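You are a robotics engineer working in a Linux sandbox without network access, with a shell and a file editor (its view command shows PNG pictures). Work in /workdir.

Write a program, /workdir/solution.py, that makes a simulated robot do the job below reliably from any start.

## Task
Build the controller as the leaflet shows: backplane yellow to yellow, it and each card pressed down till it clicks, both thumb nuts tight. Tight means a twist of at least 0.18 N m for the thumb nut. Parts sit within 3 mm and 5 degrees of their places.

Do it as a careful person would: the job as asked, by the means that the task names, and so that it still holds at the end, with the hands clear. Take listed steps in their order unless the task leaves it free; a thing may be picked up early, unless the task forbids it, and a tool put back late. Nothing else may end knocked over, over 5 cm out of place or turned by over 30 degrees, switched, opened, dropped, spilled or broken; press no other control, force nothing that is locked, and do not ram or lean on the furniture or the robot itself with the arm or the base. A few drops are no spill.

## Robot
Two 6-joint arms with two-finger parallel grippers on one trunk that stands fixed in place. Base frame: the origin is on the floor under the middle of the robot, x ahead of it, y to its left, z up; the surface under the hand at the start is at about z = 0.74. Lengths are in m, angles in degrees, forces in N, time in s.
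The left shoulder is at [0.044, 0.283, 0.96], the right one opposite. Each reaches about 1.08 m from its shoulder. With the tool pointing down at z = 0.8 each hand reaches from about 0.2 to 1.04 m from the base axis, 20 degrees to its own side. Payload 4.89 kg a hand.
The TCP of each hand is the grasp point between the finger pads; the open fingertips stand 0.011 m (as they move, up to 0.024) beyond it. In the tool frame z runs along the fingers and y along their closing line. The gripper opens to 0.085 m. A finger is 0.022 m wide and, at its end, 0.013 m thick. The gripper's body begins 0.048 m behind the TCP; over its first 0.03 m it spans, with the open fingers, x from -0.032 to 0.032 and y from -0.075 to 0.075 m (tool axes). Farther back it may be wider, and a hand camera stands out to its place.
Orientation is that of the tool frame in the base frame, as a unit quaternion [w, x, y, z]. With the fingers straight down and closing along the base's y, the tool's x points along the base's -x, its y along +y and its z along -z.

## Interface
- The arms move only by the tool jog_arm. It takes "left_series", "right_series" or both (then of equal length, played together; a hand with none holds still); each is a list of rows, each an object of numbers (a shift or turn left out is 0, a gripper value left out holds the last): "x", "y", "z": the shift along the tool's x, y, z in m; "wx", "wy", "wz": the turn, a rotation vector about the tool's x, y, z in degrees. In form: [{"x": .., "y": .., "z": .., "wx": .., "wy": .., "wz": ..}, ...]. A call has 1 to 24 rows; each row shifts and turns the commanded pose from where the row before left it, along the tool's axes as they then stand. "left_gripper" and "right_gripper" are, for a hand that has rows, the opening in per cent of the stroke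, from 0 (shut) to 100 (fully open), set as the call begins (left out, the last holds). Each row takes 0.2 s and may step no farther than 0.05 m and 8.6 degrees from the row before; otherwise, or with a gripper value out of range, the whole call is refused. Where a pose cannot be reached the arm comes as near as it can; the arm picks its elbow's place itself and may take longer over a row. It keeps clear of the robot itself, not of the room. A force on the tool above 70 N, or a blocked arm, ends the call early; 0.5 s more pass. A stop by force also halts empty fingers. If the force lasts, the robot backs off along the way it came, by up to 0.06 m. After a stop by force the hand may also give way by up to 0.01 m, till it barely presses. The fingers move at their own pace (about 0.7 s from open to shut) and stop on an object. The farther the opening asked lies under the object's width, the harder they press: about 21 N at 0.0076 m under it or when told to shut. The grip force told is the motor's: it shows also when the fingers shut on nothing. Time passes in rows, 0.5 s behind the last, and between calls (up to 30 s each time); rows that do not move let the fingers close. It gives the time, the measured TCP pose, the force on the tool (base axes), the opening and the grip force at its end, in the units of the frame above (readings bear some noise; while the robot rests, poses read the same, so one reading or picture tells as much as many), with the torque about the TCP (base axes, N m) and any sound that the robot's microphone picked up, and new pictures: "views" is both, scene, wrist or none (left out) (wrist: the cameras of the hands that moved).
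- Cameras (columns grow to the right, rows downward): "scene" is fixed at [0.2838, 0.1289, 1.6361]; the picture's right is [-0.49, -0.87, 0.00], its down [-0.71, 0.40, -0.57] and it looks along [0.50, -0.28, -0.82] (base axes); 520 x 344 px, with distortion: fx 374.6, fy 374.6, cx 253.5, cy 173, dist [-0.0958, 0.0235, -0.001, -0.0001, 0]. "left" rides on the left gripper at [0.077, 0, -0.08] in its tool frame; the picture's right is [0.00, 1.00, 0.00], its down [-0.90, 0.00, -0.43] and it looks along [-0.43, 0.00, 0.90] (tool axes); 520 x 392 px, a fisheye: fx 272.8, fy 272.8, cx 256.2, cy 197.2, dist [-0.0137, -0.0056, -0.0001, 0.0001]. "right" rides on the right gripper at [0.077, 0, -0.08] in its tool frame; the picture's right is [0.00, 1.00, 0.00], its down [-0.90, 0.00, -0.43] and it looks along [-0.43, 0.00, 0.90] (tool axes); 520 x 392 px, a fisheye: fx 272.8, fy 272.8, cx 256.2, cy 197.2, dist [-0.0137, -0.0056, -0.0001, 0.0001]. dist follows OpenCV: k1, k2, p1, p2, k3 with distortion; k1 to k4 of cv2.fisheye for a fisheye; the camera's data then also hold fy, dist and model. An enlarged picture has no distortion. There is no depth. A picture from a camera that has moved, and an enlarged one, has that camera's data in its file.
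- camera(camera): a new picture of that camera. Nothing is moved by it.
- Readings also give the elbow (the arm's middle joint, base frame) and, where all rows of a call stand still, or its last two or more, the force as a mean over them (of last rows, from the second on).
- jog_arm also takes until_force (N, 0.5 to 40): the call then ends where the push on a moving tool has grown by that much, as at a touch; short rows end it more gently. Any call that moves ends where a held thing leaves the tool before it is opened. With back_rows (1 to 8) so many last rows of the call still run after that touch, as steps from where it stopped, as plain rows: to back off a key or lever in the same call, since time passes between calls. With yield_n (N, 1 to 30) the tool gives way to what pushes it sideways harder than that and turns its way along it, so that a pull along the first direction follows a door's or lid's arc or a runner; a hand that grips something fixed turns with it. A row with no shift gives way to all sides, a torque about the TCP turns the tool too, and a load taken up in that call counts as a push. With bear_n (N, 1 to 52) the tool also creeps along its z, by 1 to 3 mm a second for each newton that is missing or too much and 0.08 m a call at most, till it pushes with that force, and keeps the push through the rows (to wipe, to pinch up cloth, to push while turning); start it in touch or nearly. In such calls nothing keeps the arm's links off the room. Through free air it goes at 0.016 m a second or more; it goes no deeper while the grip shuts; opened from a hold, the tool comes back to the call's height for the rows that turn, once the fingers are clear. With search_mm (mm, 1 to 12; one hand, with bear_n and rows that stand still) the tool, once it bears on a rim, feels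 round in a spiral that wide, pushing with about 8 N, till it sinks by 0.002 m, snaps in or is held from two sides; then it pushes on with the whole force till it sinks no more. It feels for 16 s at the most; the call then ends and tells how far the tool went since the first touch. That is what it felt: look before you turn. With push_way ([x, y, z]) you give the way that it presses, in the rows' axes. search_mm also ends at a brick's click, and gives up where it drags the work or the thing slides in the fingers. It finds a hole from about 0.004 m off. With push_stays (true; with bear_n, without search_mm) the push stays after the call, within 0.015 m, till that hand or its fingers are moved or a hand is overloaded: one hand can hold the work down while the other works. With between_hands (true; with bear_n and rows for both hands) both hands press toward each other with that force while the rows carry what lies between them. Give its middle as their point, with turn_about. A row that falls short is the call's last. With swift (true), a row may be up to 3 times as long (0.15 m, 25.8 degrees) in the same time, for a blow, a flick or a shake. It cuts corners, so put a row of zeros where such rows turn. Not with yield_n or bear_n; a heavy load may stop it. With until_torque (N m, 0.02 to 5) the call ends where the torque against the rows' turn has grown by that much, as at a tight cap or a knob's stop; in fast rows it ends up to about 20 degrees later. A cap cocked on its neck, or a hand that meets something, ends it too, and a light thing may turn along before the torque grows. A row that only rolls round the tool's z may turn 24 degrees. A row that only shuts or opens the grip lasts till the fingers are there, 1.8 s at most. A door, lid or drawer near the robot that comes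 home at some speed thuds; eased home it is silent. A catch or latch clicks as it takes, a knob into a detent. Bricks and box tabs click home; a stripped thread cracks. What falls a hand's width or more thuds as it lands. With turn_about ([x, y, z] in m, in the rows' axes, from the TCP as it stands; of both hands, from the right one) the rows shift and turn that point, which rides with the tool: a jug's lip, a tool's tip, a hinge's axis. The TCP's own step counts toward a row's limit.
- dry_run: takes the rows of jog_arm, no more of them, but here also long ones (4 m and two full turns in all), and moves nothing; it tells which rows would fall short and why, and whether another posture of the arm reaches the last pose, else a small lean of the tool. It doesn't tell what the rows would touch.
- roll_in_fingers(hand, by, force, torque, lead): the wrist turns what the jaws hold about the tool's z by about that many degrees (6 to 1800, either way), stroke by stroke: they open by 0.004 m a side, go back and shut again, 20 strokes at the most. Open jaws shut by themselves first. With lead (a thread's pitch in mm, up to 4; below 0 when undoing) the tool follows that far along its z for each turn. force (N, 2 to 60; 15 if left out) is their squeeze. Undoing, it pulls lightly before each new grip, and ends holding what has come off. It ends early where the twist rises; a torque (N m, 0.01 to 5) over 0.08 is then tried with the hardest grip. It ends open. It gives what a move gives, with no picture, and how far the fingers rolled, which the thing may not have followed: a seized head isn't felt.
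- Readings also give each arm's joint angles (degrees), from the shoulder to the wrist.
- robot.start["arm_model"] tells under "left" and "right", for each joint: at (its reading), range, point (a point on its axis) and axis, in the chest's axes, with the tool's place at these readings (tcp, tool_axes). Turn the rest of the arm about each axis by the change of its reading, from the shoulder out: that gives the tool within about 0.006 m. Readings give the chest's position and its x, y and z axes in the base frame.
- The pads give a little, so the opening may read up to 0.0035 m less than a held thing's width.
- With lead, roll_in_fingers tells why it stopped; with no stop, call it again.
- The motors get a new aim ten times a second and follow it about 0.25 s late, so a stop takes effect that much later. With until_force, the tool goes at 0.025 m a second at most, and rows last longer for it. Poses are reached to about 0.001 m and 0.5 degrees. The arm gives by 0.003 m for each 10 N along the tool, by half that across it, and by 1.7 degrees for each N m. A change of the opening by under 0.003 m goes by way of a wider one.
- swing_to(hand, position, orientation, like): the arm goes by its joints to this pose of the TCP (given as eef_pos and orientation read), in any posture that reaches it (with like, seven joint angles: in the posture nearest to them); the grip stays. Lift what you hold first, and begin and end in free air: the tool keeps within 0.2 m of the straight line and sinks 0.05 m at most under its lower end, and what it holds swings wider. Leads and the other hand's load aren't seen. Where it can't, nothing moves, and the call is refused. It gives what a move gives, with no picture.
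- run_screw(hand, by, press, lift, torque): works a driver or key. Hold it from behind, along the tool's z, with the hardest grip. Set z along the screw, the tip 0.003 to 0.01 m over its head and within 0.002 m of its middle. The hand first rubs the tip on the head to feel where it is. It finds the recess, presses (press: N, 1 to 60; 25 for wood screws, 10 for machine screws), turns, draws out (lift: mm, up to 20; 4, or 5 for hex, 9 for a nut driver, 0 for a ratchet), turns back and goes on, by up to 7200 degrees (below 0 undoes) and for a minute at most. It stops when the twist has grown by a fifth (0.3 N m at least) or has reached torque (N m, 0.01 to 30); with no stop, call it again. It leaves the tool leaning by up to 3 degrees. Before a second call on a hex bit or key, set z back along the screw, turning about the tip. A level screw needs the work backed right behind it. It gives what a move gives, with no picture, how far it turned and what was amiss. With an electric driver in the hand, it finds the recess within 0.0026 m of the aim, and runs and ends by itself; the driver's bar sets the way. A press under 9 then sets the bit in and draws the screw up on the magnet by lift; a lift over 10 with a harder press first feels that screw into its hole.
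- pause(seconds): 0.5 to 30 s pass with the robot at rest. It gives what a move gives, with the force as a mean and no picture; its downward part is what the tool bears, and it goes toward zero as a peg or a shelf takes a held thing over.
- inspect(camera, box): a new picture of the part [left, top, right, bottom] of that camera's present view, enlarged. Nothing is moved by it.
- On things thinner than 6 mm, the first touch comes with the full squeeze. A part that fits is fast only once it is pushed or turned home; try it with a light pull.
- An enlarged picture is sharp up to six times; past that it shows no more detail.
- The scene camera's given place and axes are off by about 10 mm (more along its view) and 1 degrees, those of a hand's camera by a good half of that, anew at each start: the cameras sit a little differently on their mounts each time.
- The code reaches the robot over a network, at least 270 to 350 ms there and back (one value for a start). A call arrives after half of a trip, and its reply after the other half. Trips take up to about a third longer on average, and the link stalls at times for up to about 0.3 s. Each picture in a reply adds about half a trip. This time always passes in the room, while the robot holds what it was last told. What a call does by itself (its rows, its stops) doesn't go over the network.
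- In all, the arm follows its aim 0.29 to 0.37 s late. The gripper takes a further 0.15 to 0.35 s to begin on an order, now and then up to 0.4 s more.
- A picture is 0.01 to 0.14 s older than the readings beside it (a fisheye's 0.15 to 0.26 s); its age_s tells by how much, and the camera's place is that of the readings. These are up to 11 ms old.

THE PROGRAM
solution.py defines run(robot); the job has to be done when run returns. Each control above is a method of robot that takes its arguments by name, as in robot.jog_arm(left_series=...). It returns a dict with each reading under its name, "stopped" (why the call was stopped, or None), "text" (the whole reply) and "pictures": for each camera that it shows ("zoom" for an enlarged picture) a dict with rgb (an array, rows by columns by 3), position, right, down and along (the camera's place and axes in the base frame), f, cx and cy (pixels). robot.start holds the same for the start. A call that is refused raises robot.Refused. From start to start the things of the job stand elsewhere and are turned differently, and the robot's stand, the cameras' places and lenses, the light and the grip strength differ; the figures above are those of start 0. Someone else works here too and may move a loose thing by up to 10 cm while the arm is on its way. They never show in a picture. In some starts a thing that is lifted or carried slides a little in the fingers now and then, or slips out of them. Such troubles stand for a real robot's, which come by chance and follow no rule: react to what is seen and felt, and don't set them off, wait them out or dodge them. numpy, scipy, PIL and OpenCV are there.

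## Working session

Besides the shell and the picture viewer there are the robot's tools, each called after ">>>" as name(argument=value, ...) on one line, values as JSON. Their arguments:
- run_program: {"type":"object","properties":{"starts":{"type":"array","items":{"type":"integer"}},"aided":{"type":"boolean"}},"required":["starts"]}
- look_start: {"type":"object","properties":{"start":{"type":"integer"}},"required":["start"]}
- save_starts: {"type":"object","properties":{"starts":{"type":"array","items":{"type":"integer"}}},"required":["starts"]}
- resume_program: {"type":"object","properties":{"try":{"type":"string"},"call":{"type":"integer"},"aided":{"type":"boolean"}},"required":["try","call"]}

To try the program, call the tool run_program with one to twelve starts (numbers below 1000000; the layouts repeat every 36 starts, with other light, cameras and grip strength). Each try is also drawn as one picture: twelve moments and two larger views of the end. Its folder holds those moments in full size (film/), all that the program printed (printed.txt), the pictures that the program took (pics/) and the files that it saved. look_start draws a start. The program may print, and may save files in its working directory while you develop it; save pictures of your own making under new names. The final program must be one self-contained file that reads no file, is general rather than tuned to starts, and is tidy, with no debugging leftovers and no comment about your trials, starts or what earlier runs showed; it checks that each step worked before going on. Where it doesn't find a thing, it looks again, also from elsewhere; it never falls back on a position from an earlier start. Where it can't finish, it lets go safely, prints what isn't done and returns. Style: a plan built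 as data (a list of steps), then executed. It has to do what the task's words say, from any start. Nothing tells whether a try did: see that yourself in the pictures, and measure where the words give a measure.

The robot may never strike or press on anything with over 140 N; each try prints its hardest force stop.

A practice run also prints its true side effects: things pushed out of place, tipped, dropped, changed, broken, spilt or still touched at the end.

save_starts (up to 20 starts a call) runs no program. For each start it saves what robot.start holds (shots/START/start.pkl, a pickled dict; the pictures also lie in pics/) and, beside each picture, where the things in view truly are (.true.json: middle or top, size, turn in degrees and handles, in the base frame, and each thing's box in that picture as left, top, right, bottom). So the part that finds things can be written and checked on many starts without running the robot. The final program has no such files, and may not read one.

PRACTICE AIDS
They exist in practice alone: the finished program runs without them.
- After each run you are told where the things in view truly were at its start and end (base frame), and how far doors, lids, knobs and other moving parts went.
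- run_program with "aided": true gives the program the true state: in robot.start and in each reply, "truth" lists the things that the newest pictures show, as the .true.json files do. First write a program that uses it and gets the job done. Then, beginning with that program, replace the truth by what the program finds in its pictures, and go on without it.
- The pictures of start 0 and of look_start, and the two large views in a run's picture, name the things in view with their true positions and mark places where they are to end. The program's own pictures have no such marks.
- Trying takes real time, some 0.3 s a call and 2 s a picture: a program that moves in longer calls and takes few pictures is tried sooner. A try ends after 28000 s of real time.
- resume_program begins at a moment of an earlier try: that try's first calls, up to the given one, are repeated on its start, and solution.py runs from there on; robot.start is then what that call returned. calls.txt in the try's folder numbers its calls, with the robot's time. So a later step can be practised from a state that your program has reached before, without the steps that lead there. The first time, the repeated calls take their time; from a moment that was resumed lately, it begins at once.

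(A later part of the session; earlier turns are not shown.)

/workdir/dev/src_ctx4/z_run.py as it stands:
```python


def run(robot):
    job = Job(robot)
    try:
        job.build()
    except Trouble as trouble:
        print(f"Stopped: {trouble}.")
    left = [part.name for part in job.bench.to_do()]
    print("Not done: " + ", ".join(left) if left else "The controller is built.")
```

```bash
cd /workdir; ps aux | grep -v grep | grep person; wc -l src/*.py; cat src/h_job.py
```

```text
   123 src/a_geometry.py
   184 src/b_shapes.py
   189 src/c_arm.py
   366 src/d_fitting.py
   153 src/d_fitting2.py
   120 src/e_planning.py
   134 src/f_plan.py
   218 src/g_bench.py
   253 src/g_planner.py
   440 src/h_job.py
    14 src/z_run.py
  2194 total


# ---------------------------------------------------------------- the job

PARK = {"right": pose(520, -480, 1050) @ DOWN, "left": pose(520, 480, 1050) @ DOWN}
LOOKOUTS = ({"right": ((760, -260), (760, -520)), "left": ((760, 260), (760, 0))},
            {"left": ((680, -120), (840, 130)), "right": ((840, -130), (840, -400), (660, -620))})
LEANS = ((0, 0), (0, -22), (25, -8), (0, 22), (-25, -8))
STIFFNESS, PITCH = 2.3, 1.0


class Job:
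    """Carries out the plan."""

    def __init__(self, robot):
        self.robot, self.bench = robot, Bench()
        self.planner = Planner(self.bench)
        self.sounds = collections.Counter()
        self.arms = {side: Arm(robot, side, self.sounds) for side in SIDES}
        self.arm = self.arms["left"]
        self.lenses = {side: View(arm, robot.start["pictures"][side]) for side, arm in self.arms.items()}
        self.fast, self.presses = [], collections.Counter()

    @property
    def load(self):
        return next((thing for thing in self.bench.things if thing.holder is self.arm), None)

    @property
    def latched(self):
        """How many latches hold, by what has been heard."""
        return self.sounds["snap"] - self.sounds["pop"]

    @property
    def open_latches(self):
        return max(0, sum(part.step.finish == "click" for part in self.bench.seated()) - self.latched)

    # ---- moving

    def travel(self, target, opening=None):
        """Goes up, and over all things to above the target."""
        arm, way = self.arm, self.bench.course(self.arm, target)
        if self.load and way[0][2, 3] > arm.T[2, 3] + 1:
            arm.move(raised(arm.T, min(way[0][2, 3] - arm.T[2, 3], self.planner.grip.hold.rise)), step=10)
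        if norm(offset(arm.T, way[0])) > 1:
            arm.move(way[0], step=20)
        arm.move(*way[1:], rest=2, opening=opening)

    def creep(self, target, force=6.0, step=5.0, slack=0.5):
        """Goes slowly to a pose near things. It may touch one within the slack."""
        for _ in range(3):
            if not self.arm.feel(target, force, step, rest=2) or norm(offset(self.arm.T, target)) < slack:
                return
            if norm(self.arm.force) > force / 2:
                break
        raise Trouble("something is in the way")

    def use(self, side):
        """Parks the other arm."""
        if self.arm.side != side:
            self.travel(PARK[self.arm.side])
        self.arm = self.arms[side]

    # ---- looking

    def wide_views(self, points, height):
        views = []
        for x, y in points:
            self.travel(pose(x, y, height) @ DOWN)
            reply = self.arm.listen(self.robot.camera(camera=self.arm.side))
            views.append(View(self.arm, reply["pictures"][self.arm.side]))
        return views

    def enlarged(self, middle, size):
        left, top = np.clip(np.subtract(middle, size / 2), 0, (520 - size, 392 - size)).astype(int).tolist()
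        reply = self.robot.inspect(camera=self.arm.side, box=[left, top, left + size, top + size])
        return View(self.arm, self.arm.listen(reply)["pictures"]["zoom"])

    def close_up(self, thing, margin):
        """An enlarged view of the thing and of that much around it."""
        frame = inv(self.arm.T @ self.arm.mount) @ thing.place
        points = apply(frame, corners(thing.shape.bounds + np.outer([-margin, margin], [1, 1, 0])))
        pixels = np.clip(self.lenses[self.arm.side].project(points), (70, 10), (450, 370))
        size = max(np.ptp(pixels, axis=0).max(), 26000 / norm(points.mean(0)))
        return self.enlarged((pixels.min(0) + pixels.max(0)) / 2, int(min(size, 360)))

    def look_around(self, spot, distance, span):
        """Views of that span around the spot from several sides."""
        views = []
        for lean in LEANS:
            T = turn(*lean) @ DOWN
            T[:3, 3] = spot - distance * (T @ turn(y=-15))[:3, 2] - T[:3, :3] @ MOUNT[:3, 3]
            self.travel(T, STROKE)
            point, lens = apply(inv(self.arm.T @ self.arm.mount), spot), self.lenses[self.arm.side]
            views.append(self.enlarged(lens.project(point), int(np.clip(span * lens.f / norm(point), 80, 360))))
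        return views

    def calibrate(self):
        for shift in (0, 130, 260):
            self.travel(pose(x=shift) @ PARK[self.arm.side], STROKE)
            if calibrate(self.enlarged((256, 197), 340)) > 0.7:
                return
        raise Stuck(f"the {self.arm.side} camera does not show its fingers")

    def overview(self):
        """Wide views of the whole table, and more of them each time."""
        views = []
        for lookouts in LOOKOUTS:
            for side, points in lookouts.items():
                self.use(side)
                views += self.wide_views(points, 1050)
                self.arm.table_colour = table_colour([view for view in views if view.arm is self.arm])
            yield views

    def survey(self):
        """Calibrates both cameras and finds all things."""
        self.calibrate()
        self.use("right")
        self.calibrate()
        for views in self.overview():
            self.bench.survey(views)
            if not self.bench.sought:
                return
        raise Stuck("can't find the " + ", ".join(thing.name for thing in self.bench.sought))

    def locate(self, thing, span, view=None, doubt=ON_TABLE):
        """Corrects the place of a thing that stands on the table, and looks around if it isn't there."""
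        things, before, view = self.bench.things, thing.pose, view or self.close_up(thing, span + 10)
        match(view, thing, things, (span, span, 0, 0, 0, 0 if thing.shape is NUT else span / 3), doubt)
        there = recognised([view], thing, things) if thing.step else support([view], thing, things) > 0.5
        thing.pose = on_table(thing.pose) if there else before
        if not there:
            self.look_for(thing)
            raise Trouble(f"the {thing.name} lay elsewhere")

    def look_for(self, thing):
        """Searches for the thing from above and around its last place."""
        views = []
        for shifts in (((-60, -70), (-60, 70)), ((30, 0), (-150, 0)), ((0, -220), (0, 220))):
            views += self.wide_views(thing.place[:2, 3] + shifts, 1030)
            if self.bench.find(views, thing):
                return
        if not thing.step:
            raise Stuck(f"can't find the {thing.name}")
        self.bench.lose(thing)

    def recover(self, part):
        """Finds a part that has fallen: near the place where it was last, else where something lies on the table."""
        bench, last = self.bench, part.pose
        strays = (spot for views in self.overview() for spot in bench.strays(views))
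        for x, y, _ in itertools.chain([apply(last, part.shape.middle)], strays):
            self.use(min(SIDES, key=lambda side: max(800, norm(SHOULDER[side][:2] - (x, y))) - (side == self.arm.side)))
            spot = np.array([x, y, TABLE + 50])
            views = self.look_around(spot, 290, 220 if part.shape is NUT else 320)
            fit(views, {bench.cage: np.multiply(ON_TABLE, 0.2)}, bench.things)
            for part.pose in bench.guesses(views, part, spot):
                span = max(160, norm(np.ptp(part.shape.bounds, axis=0)) + 30)
                if bench.confirm(self.look_around(apply(part.pose, part.shape.middle), 200, span), part, last):
                    return
        raise Stuck(f"can't find the {part.name}")

    # ---- taking

    def reach_for(self, move):
        """Brings the open fingers around the thing."""
        bench, thing, grip = self.bench, move.thing, move.grip
        astray = thing in bench.astray()

        def hover():
            return backed(thing.place @ grip.grasp, HOVER)

        self.use(grip.side)
        self.travel(hover(), grip.hold.opening)
        if not astray:
            self.locate(thing.holder or thing, 12)
            if self.planner.efforts([grip], [thing.place], bench.others(thing)) == np.inf:
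                raise Trouble(f"the {thing.name} needs another grip")
            self.travel(hover())
        try:
            self.creep(hover())
        except Trouble:
            self.give_up(move, astray)
        if astray:
            fit([self.close_up(thing, 10)], {thing: (2, 2, 2, 1, 1, 1)}, bench.things, (8, 6, 4, 3, 2, 2))
        elif thing.holder:
            match(self.close_up(thing, 10), thing, bench.things, (3, 3, 0, 0, 0, 0), (1.5, 1.5, 0.7, 0.3, 0.5, 0.5))
        else:
            self.locate(thing, 4)
        for aside in (0, 2, -2):
            with contextlib.suppress(Trouble):
                self.creep(hover() @ pose(y=aside))
                return self.creep(thing.place @ grip.grasp @ pose(y=aside), 4, 2.5, slack=4 if astray else 1.5)
        self.give_up(move, astray)

    def give_up(self, move, lost):
        """Draws back from a grip that has failed. A part whose place is in doubt has to be looked for anew."""
        self.planner.failed.append(move.thing.place @ move.grip.grasp)
        self.arm.grip(move.grip.hold.opening)
        self.arm.move(backed(self.arm.T, HOVER), step=8)
        if lost and move.thing.step:
            self.bench.lose(move.thing)
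        raise Trouble(f"the fingers missed the {move.thing.name}")

    def grasp(self, move):
        self.reach_for(move)
        arm, thing, grip = self.arm, move.thing, move.grip
        arm.grip(0)
        if not max(-4, -grip.hold.width / 2) < arm.width - grip.hold.width < 2.5:
            self.give_up(move, lost=True)
        held = inv(arm.T) @ thing.place
        thing.pose, thing.holder = pose(y=(inv(grip.grasp) - held)[1, 3]) @ held, arm
        arm.pinch, self.planner.grip = arm.width, grip

    # ---- putting

    def let_go(self, holder=None):
        """Opens the fingers and draws them back."""
        thing, arm = self.load, self.arm
        arm.grip(self.planner.grip.hold.release)
        thing.hand_to(holder)
        arm.move(backed(arm.T, HOVER), step=8)

    def lay_down(self, goal):
        part, arm = self.load, self.arm
        self.travel(goal @ inv(part.pose))
        self.creep(raised(goal @ inv(part.pose), 10), slack=4)
        arm.feel(raised(arm.T, -16), 3, 1.5)
        self.let_go()
        if tilt_of(goal) < 1 and not part.step.drop:
            part.pose = on_table(part.pose)
        else:
            self.bench.lose(part)

    def ease(self, latched, limit):
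        """Presses down by small steps and gives way sideways. Tells whether nothing snapped or held it up."""
        arm = self.arm
        for _ in range(6):
            if self.latched > latched or arm.force[2] > limit:
                return False
            aside = arm.force[:2] * 0.2 * (1 - 1 / max(1, norm(arm.force[:2])))
            arm.move(pose(*aside, -0.7) @ arm.T, rest=3)
        return self.latched <= latched and arm.force[2] < limit

    def slide_down(self, floor, entry, drop=0):
        """Lowers the hand till it is drop over the floor, a latch snaps or it is held up. Gives its height then."""
        arm, latched, free = self.arm, self.latched, True
        for height, step in ((entry - 6, 1.5), (10, 4), (-6, 1.2)):
            level = floor + (max(height, drop) if drop else height)
            while free and arm.T[2, 3] > level + 0.1 and self.latched <= latched:
                free = not arm.feel(raised(arm.T, level - arm.T[2, 3]), 3, step) or self.ease(latched, 5 if drop else 8)
        return arm.T[2, 3] + max(0, arm.force[2]) / STIFFNESS - floor

    def insert(self, holder, seat, entry, drop=0):
        """Slides the held part down into a seat in the holder. If it is held up, it tries again beside that touch."""
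        part, arm, latched, aside = self.load, self.arm, self.latched, 0

        def target(*miss):
            return holder.pose @ pose(*miss) @ seat @ inv(part.pose)

        self.travel(raised(target(), entry + HOVER))
        if arm.T[2, 3] > target()[2, 3] + entry + HOVER + 1:
            self.locate(holder, 12)
            self.travel(raised(target(), entry + HOVER))
        for along in (0, 0, 0, 1.5, -1.5, 0, 2.5, -2.5):
            self.creep(raised(target(), entry + 8), slack=6)
            view = self.close_up(part, 35)
            self.locate(holder, 5, view, (2, 2, 0.05, 0.05, 0.05, 0.4))
            match_held(view, part, self.bench.things)
            arm.move(raised(target(along, aside), entry + 8), step=5, angle=2)
            height = self.slide_down(target()[2, 3], entry, drop)
            if self.latched > latched or -5 < height < (drop + 8 if drop else 4):
                return
            aside -= (2 if drop else 1) * np.sign(apply(inv(holder.pose), arm.touch)[1])
            arm.move(raised(arm.T, entry + 8 - height), step=4)
        raise Trouble(f"the {part.name} doesn't go in")

    def catch_thread(self, seat):
        """Sets the held nut on its stud and turns it, till a light pull shows that the thread has caught."""
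        nut, arm = self.load, self.arm
        for attempt in range(6):
            self.insert(self.bench.cage, seat, 0)
            if attempt > 1:
                arm.jog(STILL, bear_n=6, search_mm=3)
            arm.jog([{"wz": -20.0}] * 3 + [{"wz": 20.0}] * 7 + STILL, bear_n=5, turn_about=list(nut.pose[:3, 3] / 1000))
            arm.resync()
            arm.move(raised(arm.T, 5), step=1, rest=3)
            if arm.force[2] < -2:
                return
        raise Trouble(f"the thread of the {nut.name} doesn't catch")

    def screw(self, start):
        """Runs the held nut down from that pose in the cage, and tightens it on the bar."""
        nut, arm, turns, stop = self.load, self.arm, 0, ""
        arm.pinch = 0.0
        arm.jog(STILL, bear_n=5)
        for _ in range(5):
            if not stop and turns < 10:
                reply = arm.take(self.robot.roll_in_fingers(hand=arm.side, by=1800, lead=PITCH, torque=0.3))
                turns, stop = turns + reply["fingers rolled"] / 360, reply["stopped"] or ""
        arm.resync()
        self.let_go(self.bench.cage)
        nut.pose = raised(start, -min(turns * PITCH, 6))
        if "torque asked for" not in stop or nut.pose[2, 3] > nut.step.z - 3:
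            self.bench.lose(nut)
            raise Trouble(f"the {nut.name} did not come tight")
        self.fast.append(nut)

    def tighten(self, nut):
        """Tightens a nut that is already on its stud."""
        grips, start = self.planner.usable(BY_NUT[:1], [nut.place], self.bench.others(nut)), nut.pose
        if not grips:
            raise Stuck(f"the {nut.name} is out of reach")
        self.grasp(Move("screw", nut, easiest_few(grips, 1)[0]))
        self.screw(start)

    def install(self, goal):
        """Takes the held part to its seat. One that slides in guides is let go in them, to be pressed down after."""
        part, step, cage = self.load, self.load.step, self.bench.cage
        seat = inv(cage.pose) @ goal
        if step.finish == "screw":
            self.catch_thread(seat)
            return self.screw(seat)
        self.insert(cage, seat, step.entry, step.drop)
        self.let_go(cage)
        part.pose = seat
        if not step.drop:
            self.fast.append(part)

    def park(self, goal):
        """Stands the held part in a slot."""
        part = self.load
        holder = min(self.bench.slots(part), key=lambda slot: norm(slot[1] - goal))[0]
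        slot = inv(holder.pose) @ goal
        self.insert(holder, slot, HOLDER_ENTRY, HOLDER_DROP)
        self.let_go(holder)
        part.pose = slot
        self.bench.lose(*self.bench.astray())

    def press(self, part):
        """Presses a part in the cage down with the shut fingers. A press that ends with a snap counts twice."""
        latched, pops = self.latched, self.sounds["pop"]
        hold = Hold([part.step.top], ALONG_X + ALONG_Y, 35, (0, 0, 0), 25)
        grip = min(self.planner.usable([hold], [part.place], self.bench.others(part)), default=None,
                   key=lambda grip: grip.effort + 0.1 * norm(offset(self.arms[grip.side].T, part.place @ grip.grasp)))
        if grip:
            target = part.place @ grip.grasp
            self.use(grip.side)
            self.travel(target, 0)
            self.arm.feel(raised(target, 8), 4, 5)
            height = self.slide_down(target[2, 3], 0)
            self.arm.move(raised(self.arm.T, HOVER), step=8)
            if abs(height) > 4 and self.latched <= latched and part not in self.fast:
                self.bench.lose(part)
                raise Trouble(f"the {part.name} is not in its seat")
        self.presses[part, pops] += 1 + (self.latched > latched)

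    def secure(self):
        """Presses down what has just been put in, and what may have come loose as long as a latch is open."""
        seated = self.bench.seated()[::-1]
        for part in seated:
            if part not in self.fast and part.step.finish == "screw":
                self.tighten(part)
            elif part not in self.fast:
                self.press(part)
                self.fast.append(part)
        for _ in seated * 2:
            presses = {part: self.presses[part, self.sounds["pop"]] for part in seated if part.step.finish == "click"}
            if self.open_latches and min(presses.values()) < 2:
                self.press(min(presses, key=presses.get))

    def drag(self, goal):
        cage, way = self.load, offset(self.load.place, goal) * [1, 1, 0, 0, 0, 1]
        self.arm.feel(nudged(cage.place, way) @ inv(cage.pose), 20, 5)
        self.let_go()
        cage.pose = on_table(cage.pose)
        self.bench.lose(*self.bench.astray())
        self.locate(cage, 12)

    def rake(self, move):
        self.reach_for(move)
        pull = (move.goal @ move.grip.grasp - self.arm.T)[:2, 3]
        self.arm.feel(move.goal @ move.grip.grasp, 8, 5)
        move.thing.pose = pose(*pull * (1 - RAKE_GAP / norm(pull))) @ move.thing.pose
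        self.arm.move(raised(self.arm.T, HOVER), step=8)
        self.locate(move.thing, 12)

    # ---- the whole

    def carry_out(self, move):
        if move.manner == "rake":
            return self.rake(move)
        if not self.load:
            self.grasp(move)
        {"install": self.install, "park": self.park, "lay": self.lay_down, "drag": self.drag}[move.manner](move.goal)

    def advance(self):
        """Does the next thing. Tells whether there was one to do."""
        bench = self.bench
        for part in bench.parts:
            if part not in bench.things:
                self.recover(part)
        move = self.planner.rescue()
        if not (move or self.load):
            self.secure()
            if not bench.to_do():
                return False
            move = self.planner.next_move()
        if not move:
            raise Stuck("the next part is out of reach")
        self.carry_out(move)
        return True

    def build(self):
        self.survey()
        troubles = 0
        for _ in range(5 * len(PLAN)):
            try:
                if not self.advance():
                    return
            except Trouble as trouble:
                print(f"Trouble: {trouble}.")
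                troubles += 1
                if self.load is self.bench.cage:
                    self.let_go()
                elif self.load and self.arm.dropped:
                    self.bench.lose(self.load)
                    self.arm.grip(self.planner.grip.hold.release)
                if troubles > 15:
                    break
        raise Stuck("too much went wrong")

    def withdraw(self):
        """Sets down whatever is still held, and takes the hand clear."""
        if self.load:
            with contextlib.suppress(Trouble):
                move = self.planner.staging(self.load) or self.planner.spreading(self.load)
                self.lay_down(move.goal) if move else self.arm.feel(raised(self.arm.T, -300), 3, 5)
        with contextlib.suppress(Trouble):
            if self.load:
                self.let_go()
            self.travel(PARK[self.arm.side])
```

```bash
cd /workdir; cat src/c_arm.py src/f_plan.py src/z_run.py
```

```text
# ---------------------------------------------------------------- arms

SHOULDER = {"left": np.array([60.0, 420, 960]), "right": np.array([60.0, -420, 960])}
UPPER_ARM, FOREARM, WRIST_SIDE, WRIST_LINK, HAND_LENGTH = 425.0, 392.0, 134.0, 100.0, 242.0
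STROKE = 85.0
STILL = [{"x": 0.0}] * 2


def fingertip(opening):
    """How far the fingertips stand beyond the TCP."""
    return float(np.interp(opening, [0, 15, 26, 38, 51, 68, 85], [24, 24, 23.6, 22.7, 21.1, 17, 10.7]))


@dataclass
class Posture:
    """Where the arm's links lie, with the elbow up, for a pose of the tool or for each of many."""
    heading: np.ndarray
    spare: np.ndarray
    roll: np.ndarray
    joints: tuple


def posture(side, T):
    inward = 1 if side == "right" else -1
    wrist = T[..., :3, 3] - HAND_LENGTH * T[..., :3, 2]
    away = wrist - SHOULDER[side]
    heading = np.arctan2(away[..., 1], away[..., 0]) - inward * np.arcsin(
        np.minimum(1, WRIST_SIDE / lengths(away[..., :2])))
    across = np.stack([-np.sin(heading), np.cos(heading), 0 * heading], -1)
    link = np.cross(T[..., :3, 2], across)
    link /= np.maximum(lengths(link), 1e-9)[..., None]
    knuckle = wrist - WRIST_LINK * link
    end = knuckle - inward * WRIST_SIDE * across
    span = end - SHOULDER[side]
    reach = lengths(span)[..., None]
    along = np.minimum(UPPER_ARM, (UPPER_ARM ** 2 - FOREARM ** 2 + reach ** 2) / (2 * reach))
    elbow = SHOULDER[side] + (span * along + np.cross(span, across) * np.sqrt(UPPER_ARM ** 2 - along ** 2)) / reach
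    roll = np.arctan2(-(link * T[..., :3, 1]).sum(-1), -(link * T[..., :3, 0]).sum(-1))
    spare = np.minimum(UPPER_ARM + FOREARM - reach, reach - 230)[..., 0]
    return Posture(np.degrees(heading), spare, np.degrees(roll), (wrist, knuckle, end, elbow))


def lean_and_yaw(side, T):
    """A tool pose as a yaw within the wrist's range, and a lean from the vertical that turns with it."""
    lean = rotation_between((0, 0, -1), T[:3, 2])
    yaw = yaw_of(turn(*-lean) @ T @ DOWN)
    arm = posture(side, T)
    near = arm.heading + arm.roll
    return np.r_[apply(pose(yaw=-yaw), lean), near + wrap(yaw - near)]


def between(side, A, B, step):
    """Poses from A to B that never take the wrist through the end of its range."""
    a, b = lean_and_yaw(side, A), lean_and_yaw(side, B)
    count = int(np.ceil(max(norm(B[:3, 3] - A[:3, 3]) / step, norm(b - a) / 7.5, 1e-6)))
    poses = []
    for share in np.arange(1, count + 1) / count:
        v = a + (b - a) * share
        poses.append(pose(*A[:3, 3] + (B[:3, 3] - A[:3, 3]) * share, v[3]) @ turn(*v[:3]) @ DOWN)
    return poses


class Arm:
    """One arm. Its moves are relative, so a Kalman filter keeps track of the commanded pose."""

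    READING = np.diag([1.0] * 3 + [0.18 ** 2] * 3)

    def __init__(self, robot, side, sounds):
        self.robot, self.side, self.sounds = robot, side, sounds
        self.reply = robot.start
        self.mount, self.table_colour, self.pinch = MOUNT, None, 0.0
        self.resync()

    def read(self, name):
        return np.array(self.reply[f"{self.side}_{name}"], float)

    @property
    def place(self):
        return self.T

    @property
    def measured(self):
        w, x, y, z = self.read("orientation")
        T = pose(*self.read("eef_pos") * 1000)
        T[:3, :3] = Rotation.from_quat([x, y, z, w]).as_matrix()
        return T

    @property
    def width(self):
        return float(self.read("width")) * 1000

    @property
    def force(self):
        return self.read("ft_force")

    @property
    def touch(self):
        """A point on the line along which the force on the tool acts."""
        return self.T[:3, 3] + 1000 * np.cross(self.force, self.read("wrist_torque")) / max(1, norm(self.force) ** 2)

    @property
    def dropped(self):
        return self.width < self.pinch / 2

    def resync(self):
        self.T, self.doubt, self.seen_at = self.measured, self.READING.copy(), self.measured

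    def advance(self, T):
        x, y, z = np.radians(T[:3, 3] - self.T[:3, 3])
        F = np.eye(6)
        F[:3, 3:] = [[0, z, -y], [-z, 0, x], [y, -x, 0]]
        self.T, self.doubt = T, F @ self.doubt @ F.T + self.READING * 1e-3

    def correct(self, pace):
        """Takes in the newest reading, if it is a fresh one of an unloaded arm. After a quick move it counts less."""
        if norm(self.force) > 3.5 or norm(offset(self.seen_at, self.measured)) < 8:
            return
        self.seen_at = self.measured
        error = offset(self.T, self.measured)
        if norm(error[:3]) > 5 + pace / 4 or norm(error[3:]) > 1.5:
            return self.resync()
        gain = self.doubt @ inv(self.doubt + self.READING + np.diag([(pace / 12) ** 2] * 3 + [0] * 3))
        self.T, self.doubt = nudged(self.T, gain @ error), self.doubt - gain @ self.doubt

    def listen(self, reply):
        self.sounds.update(re.findall(r"\w+", " ".join(re.findall(r"heard: (.*)", reply["text"]))))
        return reply

    def take(self, reply):
        self.reply = self.listen(reply)
        return reply

    def jog(self, rows, opening=None, **options):
        options[f"{self.side}_series"] = rows
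        if opening is not None:
            options[f"{self.side}_gripper"] = float(np.clip(opening / STROKE * 100, 0, 100))
        return self.take(self.robot.jog_arm(**options))

    def follow(self, poses, opening=None, **options):
        """Goes through the poses, one a row. Tells whether it got to the last."""
        steps = [untwist(inv(A) @ B) for A, B in zip([self.T] + poses, poses)]
        pace = max(norm(v[:3]) + 4 * norm(v[3:]) for v in steps)
        while steps:
            chunk, steps = steps[:24], steps[24:]
            rows = [dict(zip(("x", "y", "z", "wx", "wy", "wz"), map(float, np.r_[v[:3] / 1000, v[3:]])))
                    for v in chunk]
            track = list(itertools.accumulate(map(twist, chunk), np.matmul, initial=self.T))
            reply = self.jog(rows, opening, **options)
            stop = reply["stopped"] or ""
            if self.dropped:
                self.resync()
                raise Trouble("the part slipped out of the fingers")
            if "as was asked" in stop and "row's line" in stop:
                row = int(re.search(r"row (\d+)", stop).group(1))
                self.stop_between(track[max(0, row - 3)], track[row])
                return False
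            if stop or "out of reach" in reply["text"]:
                self.resync()
                raise Trouble(f"the {self.side} arm was held up ({stop or 'out of reach'})")
            self.advance(track[-1])
        self.correct(pace)
        return True

    def stop_between(self, A, B):
        way = offset(A, B)
        length = norm(way[:3])
        if length < 0.1:
            return self.resync()
        line = np.r_[way[:3] / length, 0, 0, 0]
        self.advance(nudged(A, way * (offset(A, self.measured) @ line) / length))
        self.doubt += np.outer(line, line) * 1.0

    def move(self, *targets, step=48.0, angle=8.4, rest=1, opening=None, **options):
        poses = [self.T]
        for target in targets:
            start, way = poses[-1], offset(poses[-1], target)
            count = int(np.ceil(max(norm(way[:3]) / step, norm(way[3:]) / angle, 1e-6)))
            poses += [nudged(start, way * k / count) for k in range(1, count + 1)]
        return self.follow(poses[1:] + [poses[-1]] * rest, opening, **options)

    def feel(self, target, force, step, rest=0):
        """Moves slowly toward the target. Tells whether it met something on the way."""
        return not self.move(target, step=step, angle=2.0, rest=rest, until_force=force)

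    def grip(self, opening):
        self.pinch = 0.0
        self.jog(STILL, opening)


# ---------------------------------------------------------------- the plan

UPRIGHT, UPSIDE_DOWN = (np.eye(4),), (turn(x=180),)
ON_A_FACE, ON_AN_EDGE = (turn(y=90), turn(y=-90)), (turn(x=90), turn(x=-90))
ALONG_X, ALONG_Y, ALL_ROUND = (90, -90), (0, 180), range(0, 360, 20)


@dataclass(frozen=True, eq=False)
class Grip:
    """An arm, and its tool's pose in the frame of the thing that it holds."""
    side: str
    hold: object
    grasp: np.ndarray
    effort: float


class Hold:
    """Grips from above on a thing that lies in one of some attitudes, with the fingertips down to one of the points.

    The tool is turned by one of the yaws, leans about its closing line by up to lean and across it by one of the cants.
    The openings are the thing's width, that of the fingers as they come and that as they go.
    Rise is the lift that frees the thing, and beyond is how far the fingertips reach past the point.
    """

    def __init__(self, points, yaws, lean, openings, rise=95, attitudes=UPRIGHT, cants=(0,), seats=True, effort=0,
                 clear_of=None, beyond=9):
        (self.width, self.opening, self.release), self.rise, self.seats = openings, rise, seats
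        tools = [self.standing(pose(yaw=yaw) @ DOWN @ turn(x=cant) @ turn(y=angle), beyond)
                 for yaw, cant, angle in itertools.product(yaws, cants, range(-lean, lean + 1, 5))]
        grasps = np.array([inv(attitude) @ pose(*apply(attitude, point)) @ tool
                           for attitude, point, tool in itertools.product(attitudes, points, tools)])
        if clear_of:
            hand = np.r_[finger_boxes(self.width + 3, self.opening), hand_boxes(self.opening)]
            grasps = grasps[clearance(hand, grasps, [Thing("", clear_of, np.eye(4))]) > 0.8]
        self.grips = [Grip(side, self, grasp, effort) for side in SIDES for grasp in grasps]

    def standing(self, rotation, beyond):
        """The tool so turned, with its pads over the origin and its fingertips down to it."""
        T = rotation @ pose(z=beyond - fingertip(self.width))
        return raised(T, -min(apply(T, corners(b))[:, 2].min() for b in finger_boxes(self.width, self.opening)))


@dataclass(frozen=True)
class Step:
    """A part and its seat in the cage."""
    name: str
    shape: Shape
    x: float
    z: float
    entry: float            # the height over the seat at which it begins to slide in
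    finish: str             # "click", "rest" or "screw"
    holds: tuple            # for the part as it is laid out
    spare_holds: tuple      # for the part once it has fallen
    top: tuple = None       # where it is pressed down
    drop: float = 0         # the height over the seat at which it is let go, if it slides in guides
    spins: tuple = (0,)     # the yaws that leave it as it was

    @property
    def attitudes(self):
        return ON_A_FACE if self.drop else UPRIGHT


def plate_holds(shape):
    """Holds for a card or a cassette that has fallen: on its handle, across its rim, or from its top to its foot."""
    (_, _, low), (half, end, top) = shape.boxes[0]
    (_, _, foot), (thin, side, shoulder) = shape.boxes[1]
    ends, faces, rim, lip, height = (np.minimum(STROKE, size + np.array([0.4, *room])) for size, room in (
        (2 * end, (14, 9)), (2 * half, (14, 5)), (2 * thin, (14, 12)), (top - low, (8, 8)), (shoulder - foot, (12, 9))))
    spare = functools.partial(Hold, clear_of=shape)
    holds = [spare([(0, 0, top - 10)], ALONG_Y, 45, ends, effort=5),
             spare(spots([0], [-14, 0, 14], top - 10), ALONG_X, 60, faces, effort=5)]
    for way, flat, edge in zip((1, -1), ON_A_FACE, ON_AN_EDGE):
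        holds += [spare([(way * (half - depth), 0, top - back) for depth in (1, 4) for back in (10, 5, 1.5, -1.5)],
                        ALONG_Y, 60, ends, attitudes=[flat]),
                  spare([(0, way * (end - 14), top - 5)], ALONG_X, 40, faces, attitudes=[edge], effort=10)]
    spare = functools.partial(spare, seats=False, effort=25)
    for way, flat, edge in zip((1, -1), ON_A_FACE, ON_AN_EDGE):
        holds += [spare([(0, way * (side - 12), z) for z in (foot + 10, low - 30, low - 14)], ALONG_X, 50, rim,
                        attitudes=[edge]),
                  spare(spots([way * 0.5, way * 3], [2 - side, side - 13], (foot + shoulder) / 2), ALONG_X, 50, height,
                        attitudes=[flat])]
        if half > thin:
            holds += [spare(spots([-way * (thin + 1)], [-12, 12], (low + top) / 2), ALONG_X, 50, lip, attitudes=[flat])]
    return (*holds, spare(spots([0], [8 - side, side - 8], shoulder - 12), ALONG_X, 40, rim),
            spare(spots([0], [-25, 0, 25], 13), ALONG_X, 50, rim, attitudes=UPSIDE_DOWN))


def card_step(colour, slot):
    card = CARDS[colour]
    return Step(f"{colour} card", card, slot, 14.5, 38, "click", (BY_CARD_HANDLE,), plate_holds(card), (0, 0, 86.6), 17)


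BY_CONNECTORS = Hold([(0, -2, 2.8)], ALONG_X, 25, (38.3, 43, 43))
BY_ANY_CONNECTOR = (
    Hold(spots(range(-70, 71, 28), [-6], 3.5), ALONG_Y, 50, (65.3, 80, 75), seats=False),
    Hold(spots(range(-56, 57, 28), [-20, 8], 3.5), ALONG_X, 60, (38.3, 43, 43), seats=False, effort=15))
BY_CARD_HANDLE = Hold([(0, 0, 75)], ALONG_X, 40, (12.2, 21, 16))
BY_FAN_HANDLE = Hold([(0, 0, 82)], ALONG_X, 35, (11.9, 26, 16))
BY_FILTER_HANDLE = Hold([(0, 0, 80.5)], ALONG_X, 35, (7.9, 24, 12))
BY_BAR = (
    *(Hold([(-x * way, 0, 1)], [90 - 90 * way], 30, (18.2, 30, 28), 25, effort=0.4 * x)
      for x in (28, 50) for way in (1, -1)),
    Hold(spots([-50, 0, 50], [0], 0.8), ALONG_Y, 20, (18.2, 26, 26), 25, cants=(8, -8, 11, -11), seats=False,
         effort=30))
BY_FALLEN_BAR = (
    Hold(spots(range(-70, 71, 35), [0], 1.5), ALONG_Y, 45, (18.2, 32, 28), seats=False, effort=25),
    *(Hold(spots([-40, 0, 40], [-6 * way], 4.85), ALONG_Y, 20, (10.1, 26, 26), attitudes=[lying], seats=False)
      for way, lying in zip((1, -1), ON_AN_EDGE)))
BY_NUT = (
    Hold([(0, 0, 1.5)], ALL_ROUND, 0, (26.6, 42, 40), 25),
    Hold([(0, 0, 1.5)], ALL_ROUND, 50, (26.6, 42, 40), 25, seats=False),
    Hold([(0, 0, 1.5)], ALL_ROUND, 50, (26.6, 35, 35), 25, cants=(8, -8), seats=False, effort=20),
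    Hold([(0, 0, 1.5)], range(5, 360, 10), 55, (26.6, 42, 40), 25, seats=False, effort=40, beyond=2))
BY_FALLEN_NUT = (
    Hold([(0, 0, 6)], ALL_ROUND, 60, (26.6, 38, 34), seats=False, effort=10),
    Hold([(0, 0, 12.8)], ALL_ROUND, 60, (26.6, 42, 34), attitudes=UPSIDE_DOWN, seats=False),
    *(Hold([apply(turn(x=-tilt), (0, 0, -depth)) + (0, 0, 9.3) for depth in (4, 8)], ALONG_X, 60, (26.6, 38, 34),
           attitudes=[turn(x=tilt)], seats=False, effort=10) for tilt in range(30, 180, 30)))
RAKE_GAP = 5
BEHIND_BAR = {way: Hold([(0, -(20 + RAKE_GAP) * way, 1.5)], ALONG_X, 45, (STROKE,) * 3, 25) for way in (1, -1)}
BY_RAIL = [Hold(spots([x], [-52.2, 52.2], 44), ALONG_Y, 25, (11.6, 28, 28), 25, effort=abs(x))
           for x in (-14, 14, 42, FAN_SLOT, FILTER_SLOT)]

PLAN = [
    Step("backplane", BACKPLANE, -28, 11, 4, "click", (BY_CONNECTORS,), BY_ANY_CONNECTOR, (14, -6, 11.2)),
    *map(card_step, ("red", "blue", "white", "green", "green", "yellow"), CARD_SLOTS),
    Step("air filter", FILTER, FILTER_SLOT, 8, 51, "rest", (BY_FILTER_HANDLE,), plate_holds(FILTER), (0, 0, 93.4), 29),
    Step("fan cassette", FAN, FAN_SLOT, 8, 51, "rest", (BY_FAN_HANDLE,), plate_holds(FAN), (0, 0, 93.4), 18),
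    Step("retaining bar", BAR, 0, 102, 16, "rest", BY_BAR, BY_FALLEN_BAR, (0, 0, 9.7), spins=ALONG_Y),
    Step("thumb nut", NUT, -STUD, 118, 0, "screw", BY_NUT, BY_FALLEN_NUT, spins=ALL_ROUND),
    Step("thumb nut", NUT, STUD, 118, 0, "screw", BY_NUT, BY_FALLEN_NUT, spins=ALL_ROUND),
]


def run(robot):
    job = Job(robot)
    try:
        job.build()
    except (Stuck, Trouble, robot.Refused) as reason:
        print(f"Stopped: {reason}.")
    finally:
        job.withdraw()
    left = [part.name for part in job.bench.parts if part not in job.fast]
    if job.open_latches:
        left.append(f"{job.open_latches} of the latches not heard to click")
    print("Not done: " + ", ".join(left) if left else "The controller is built.")
```

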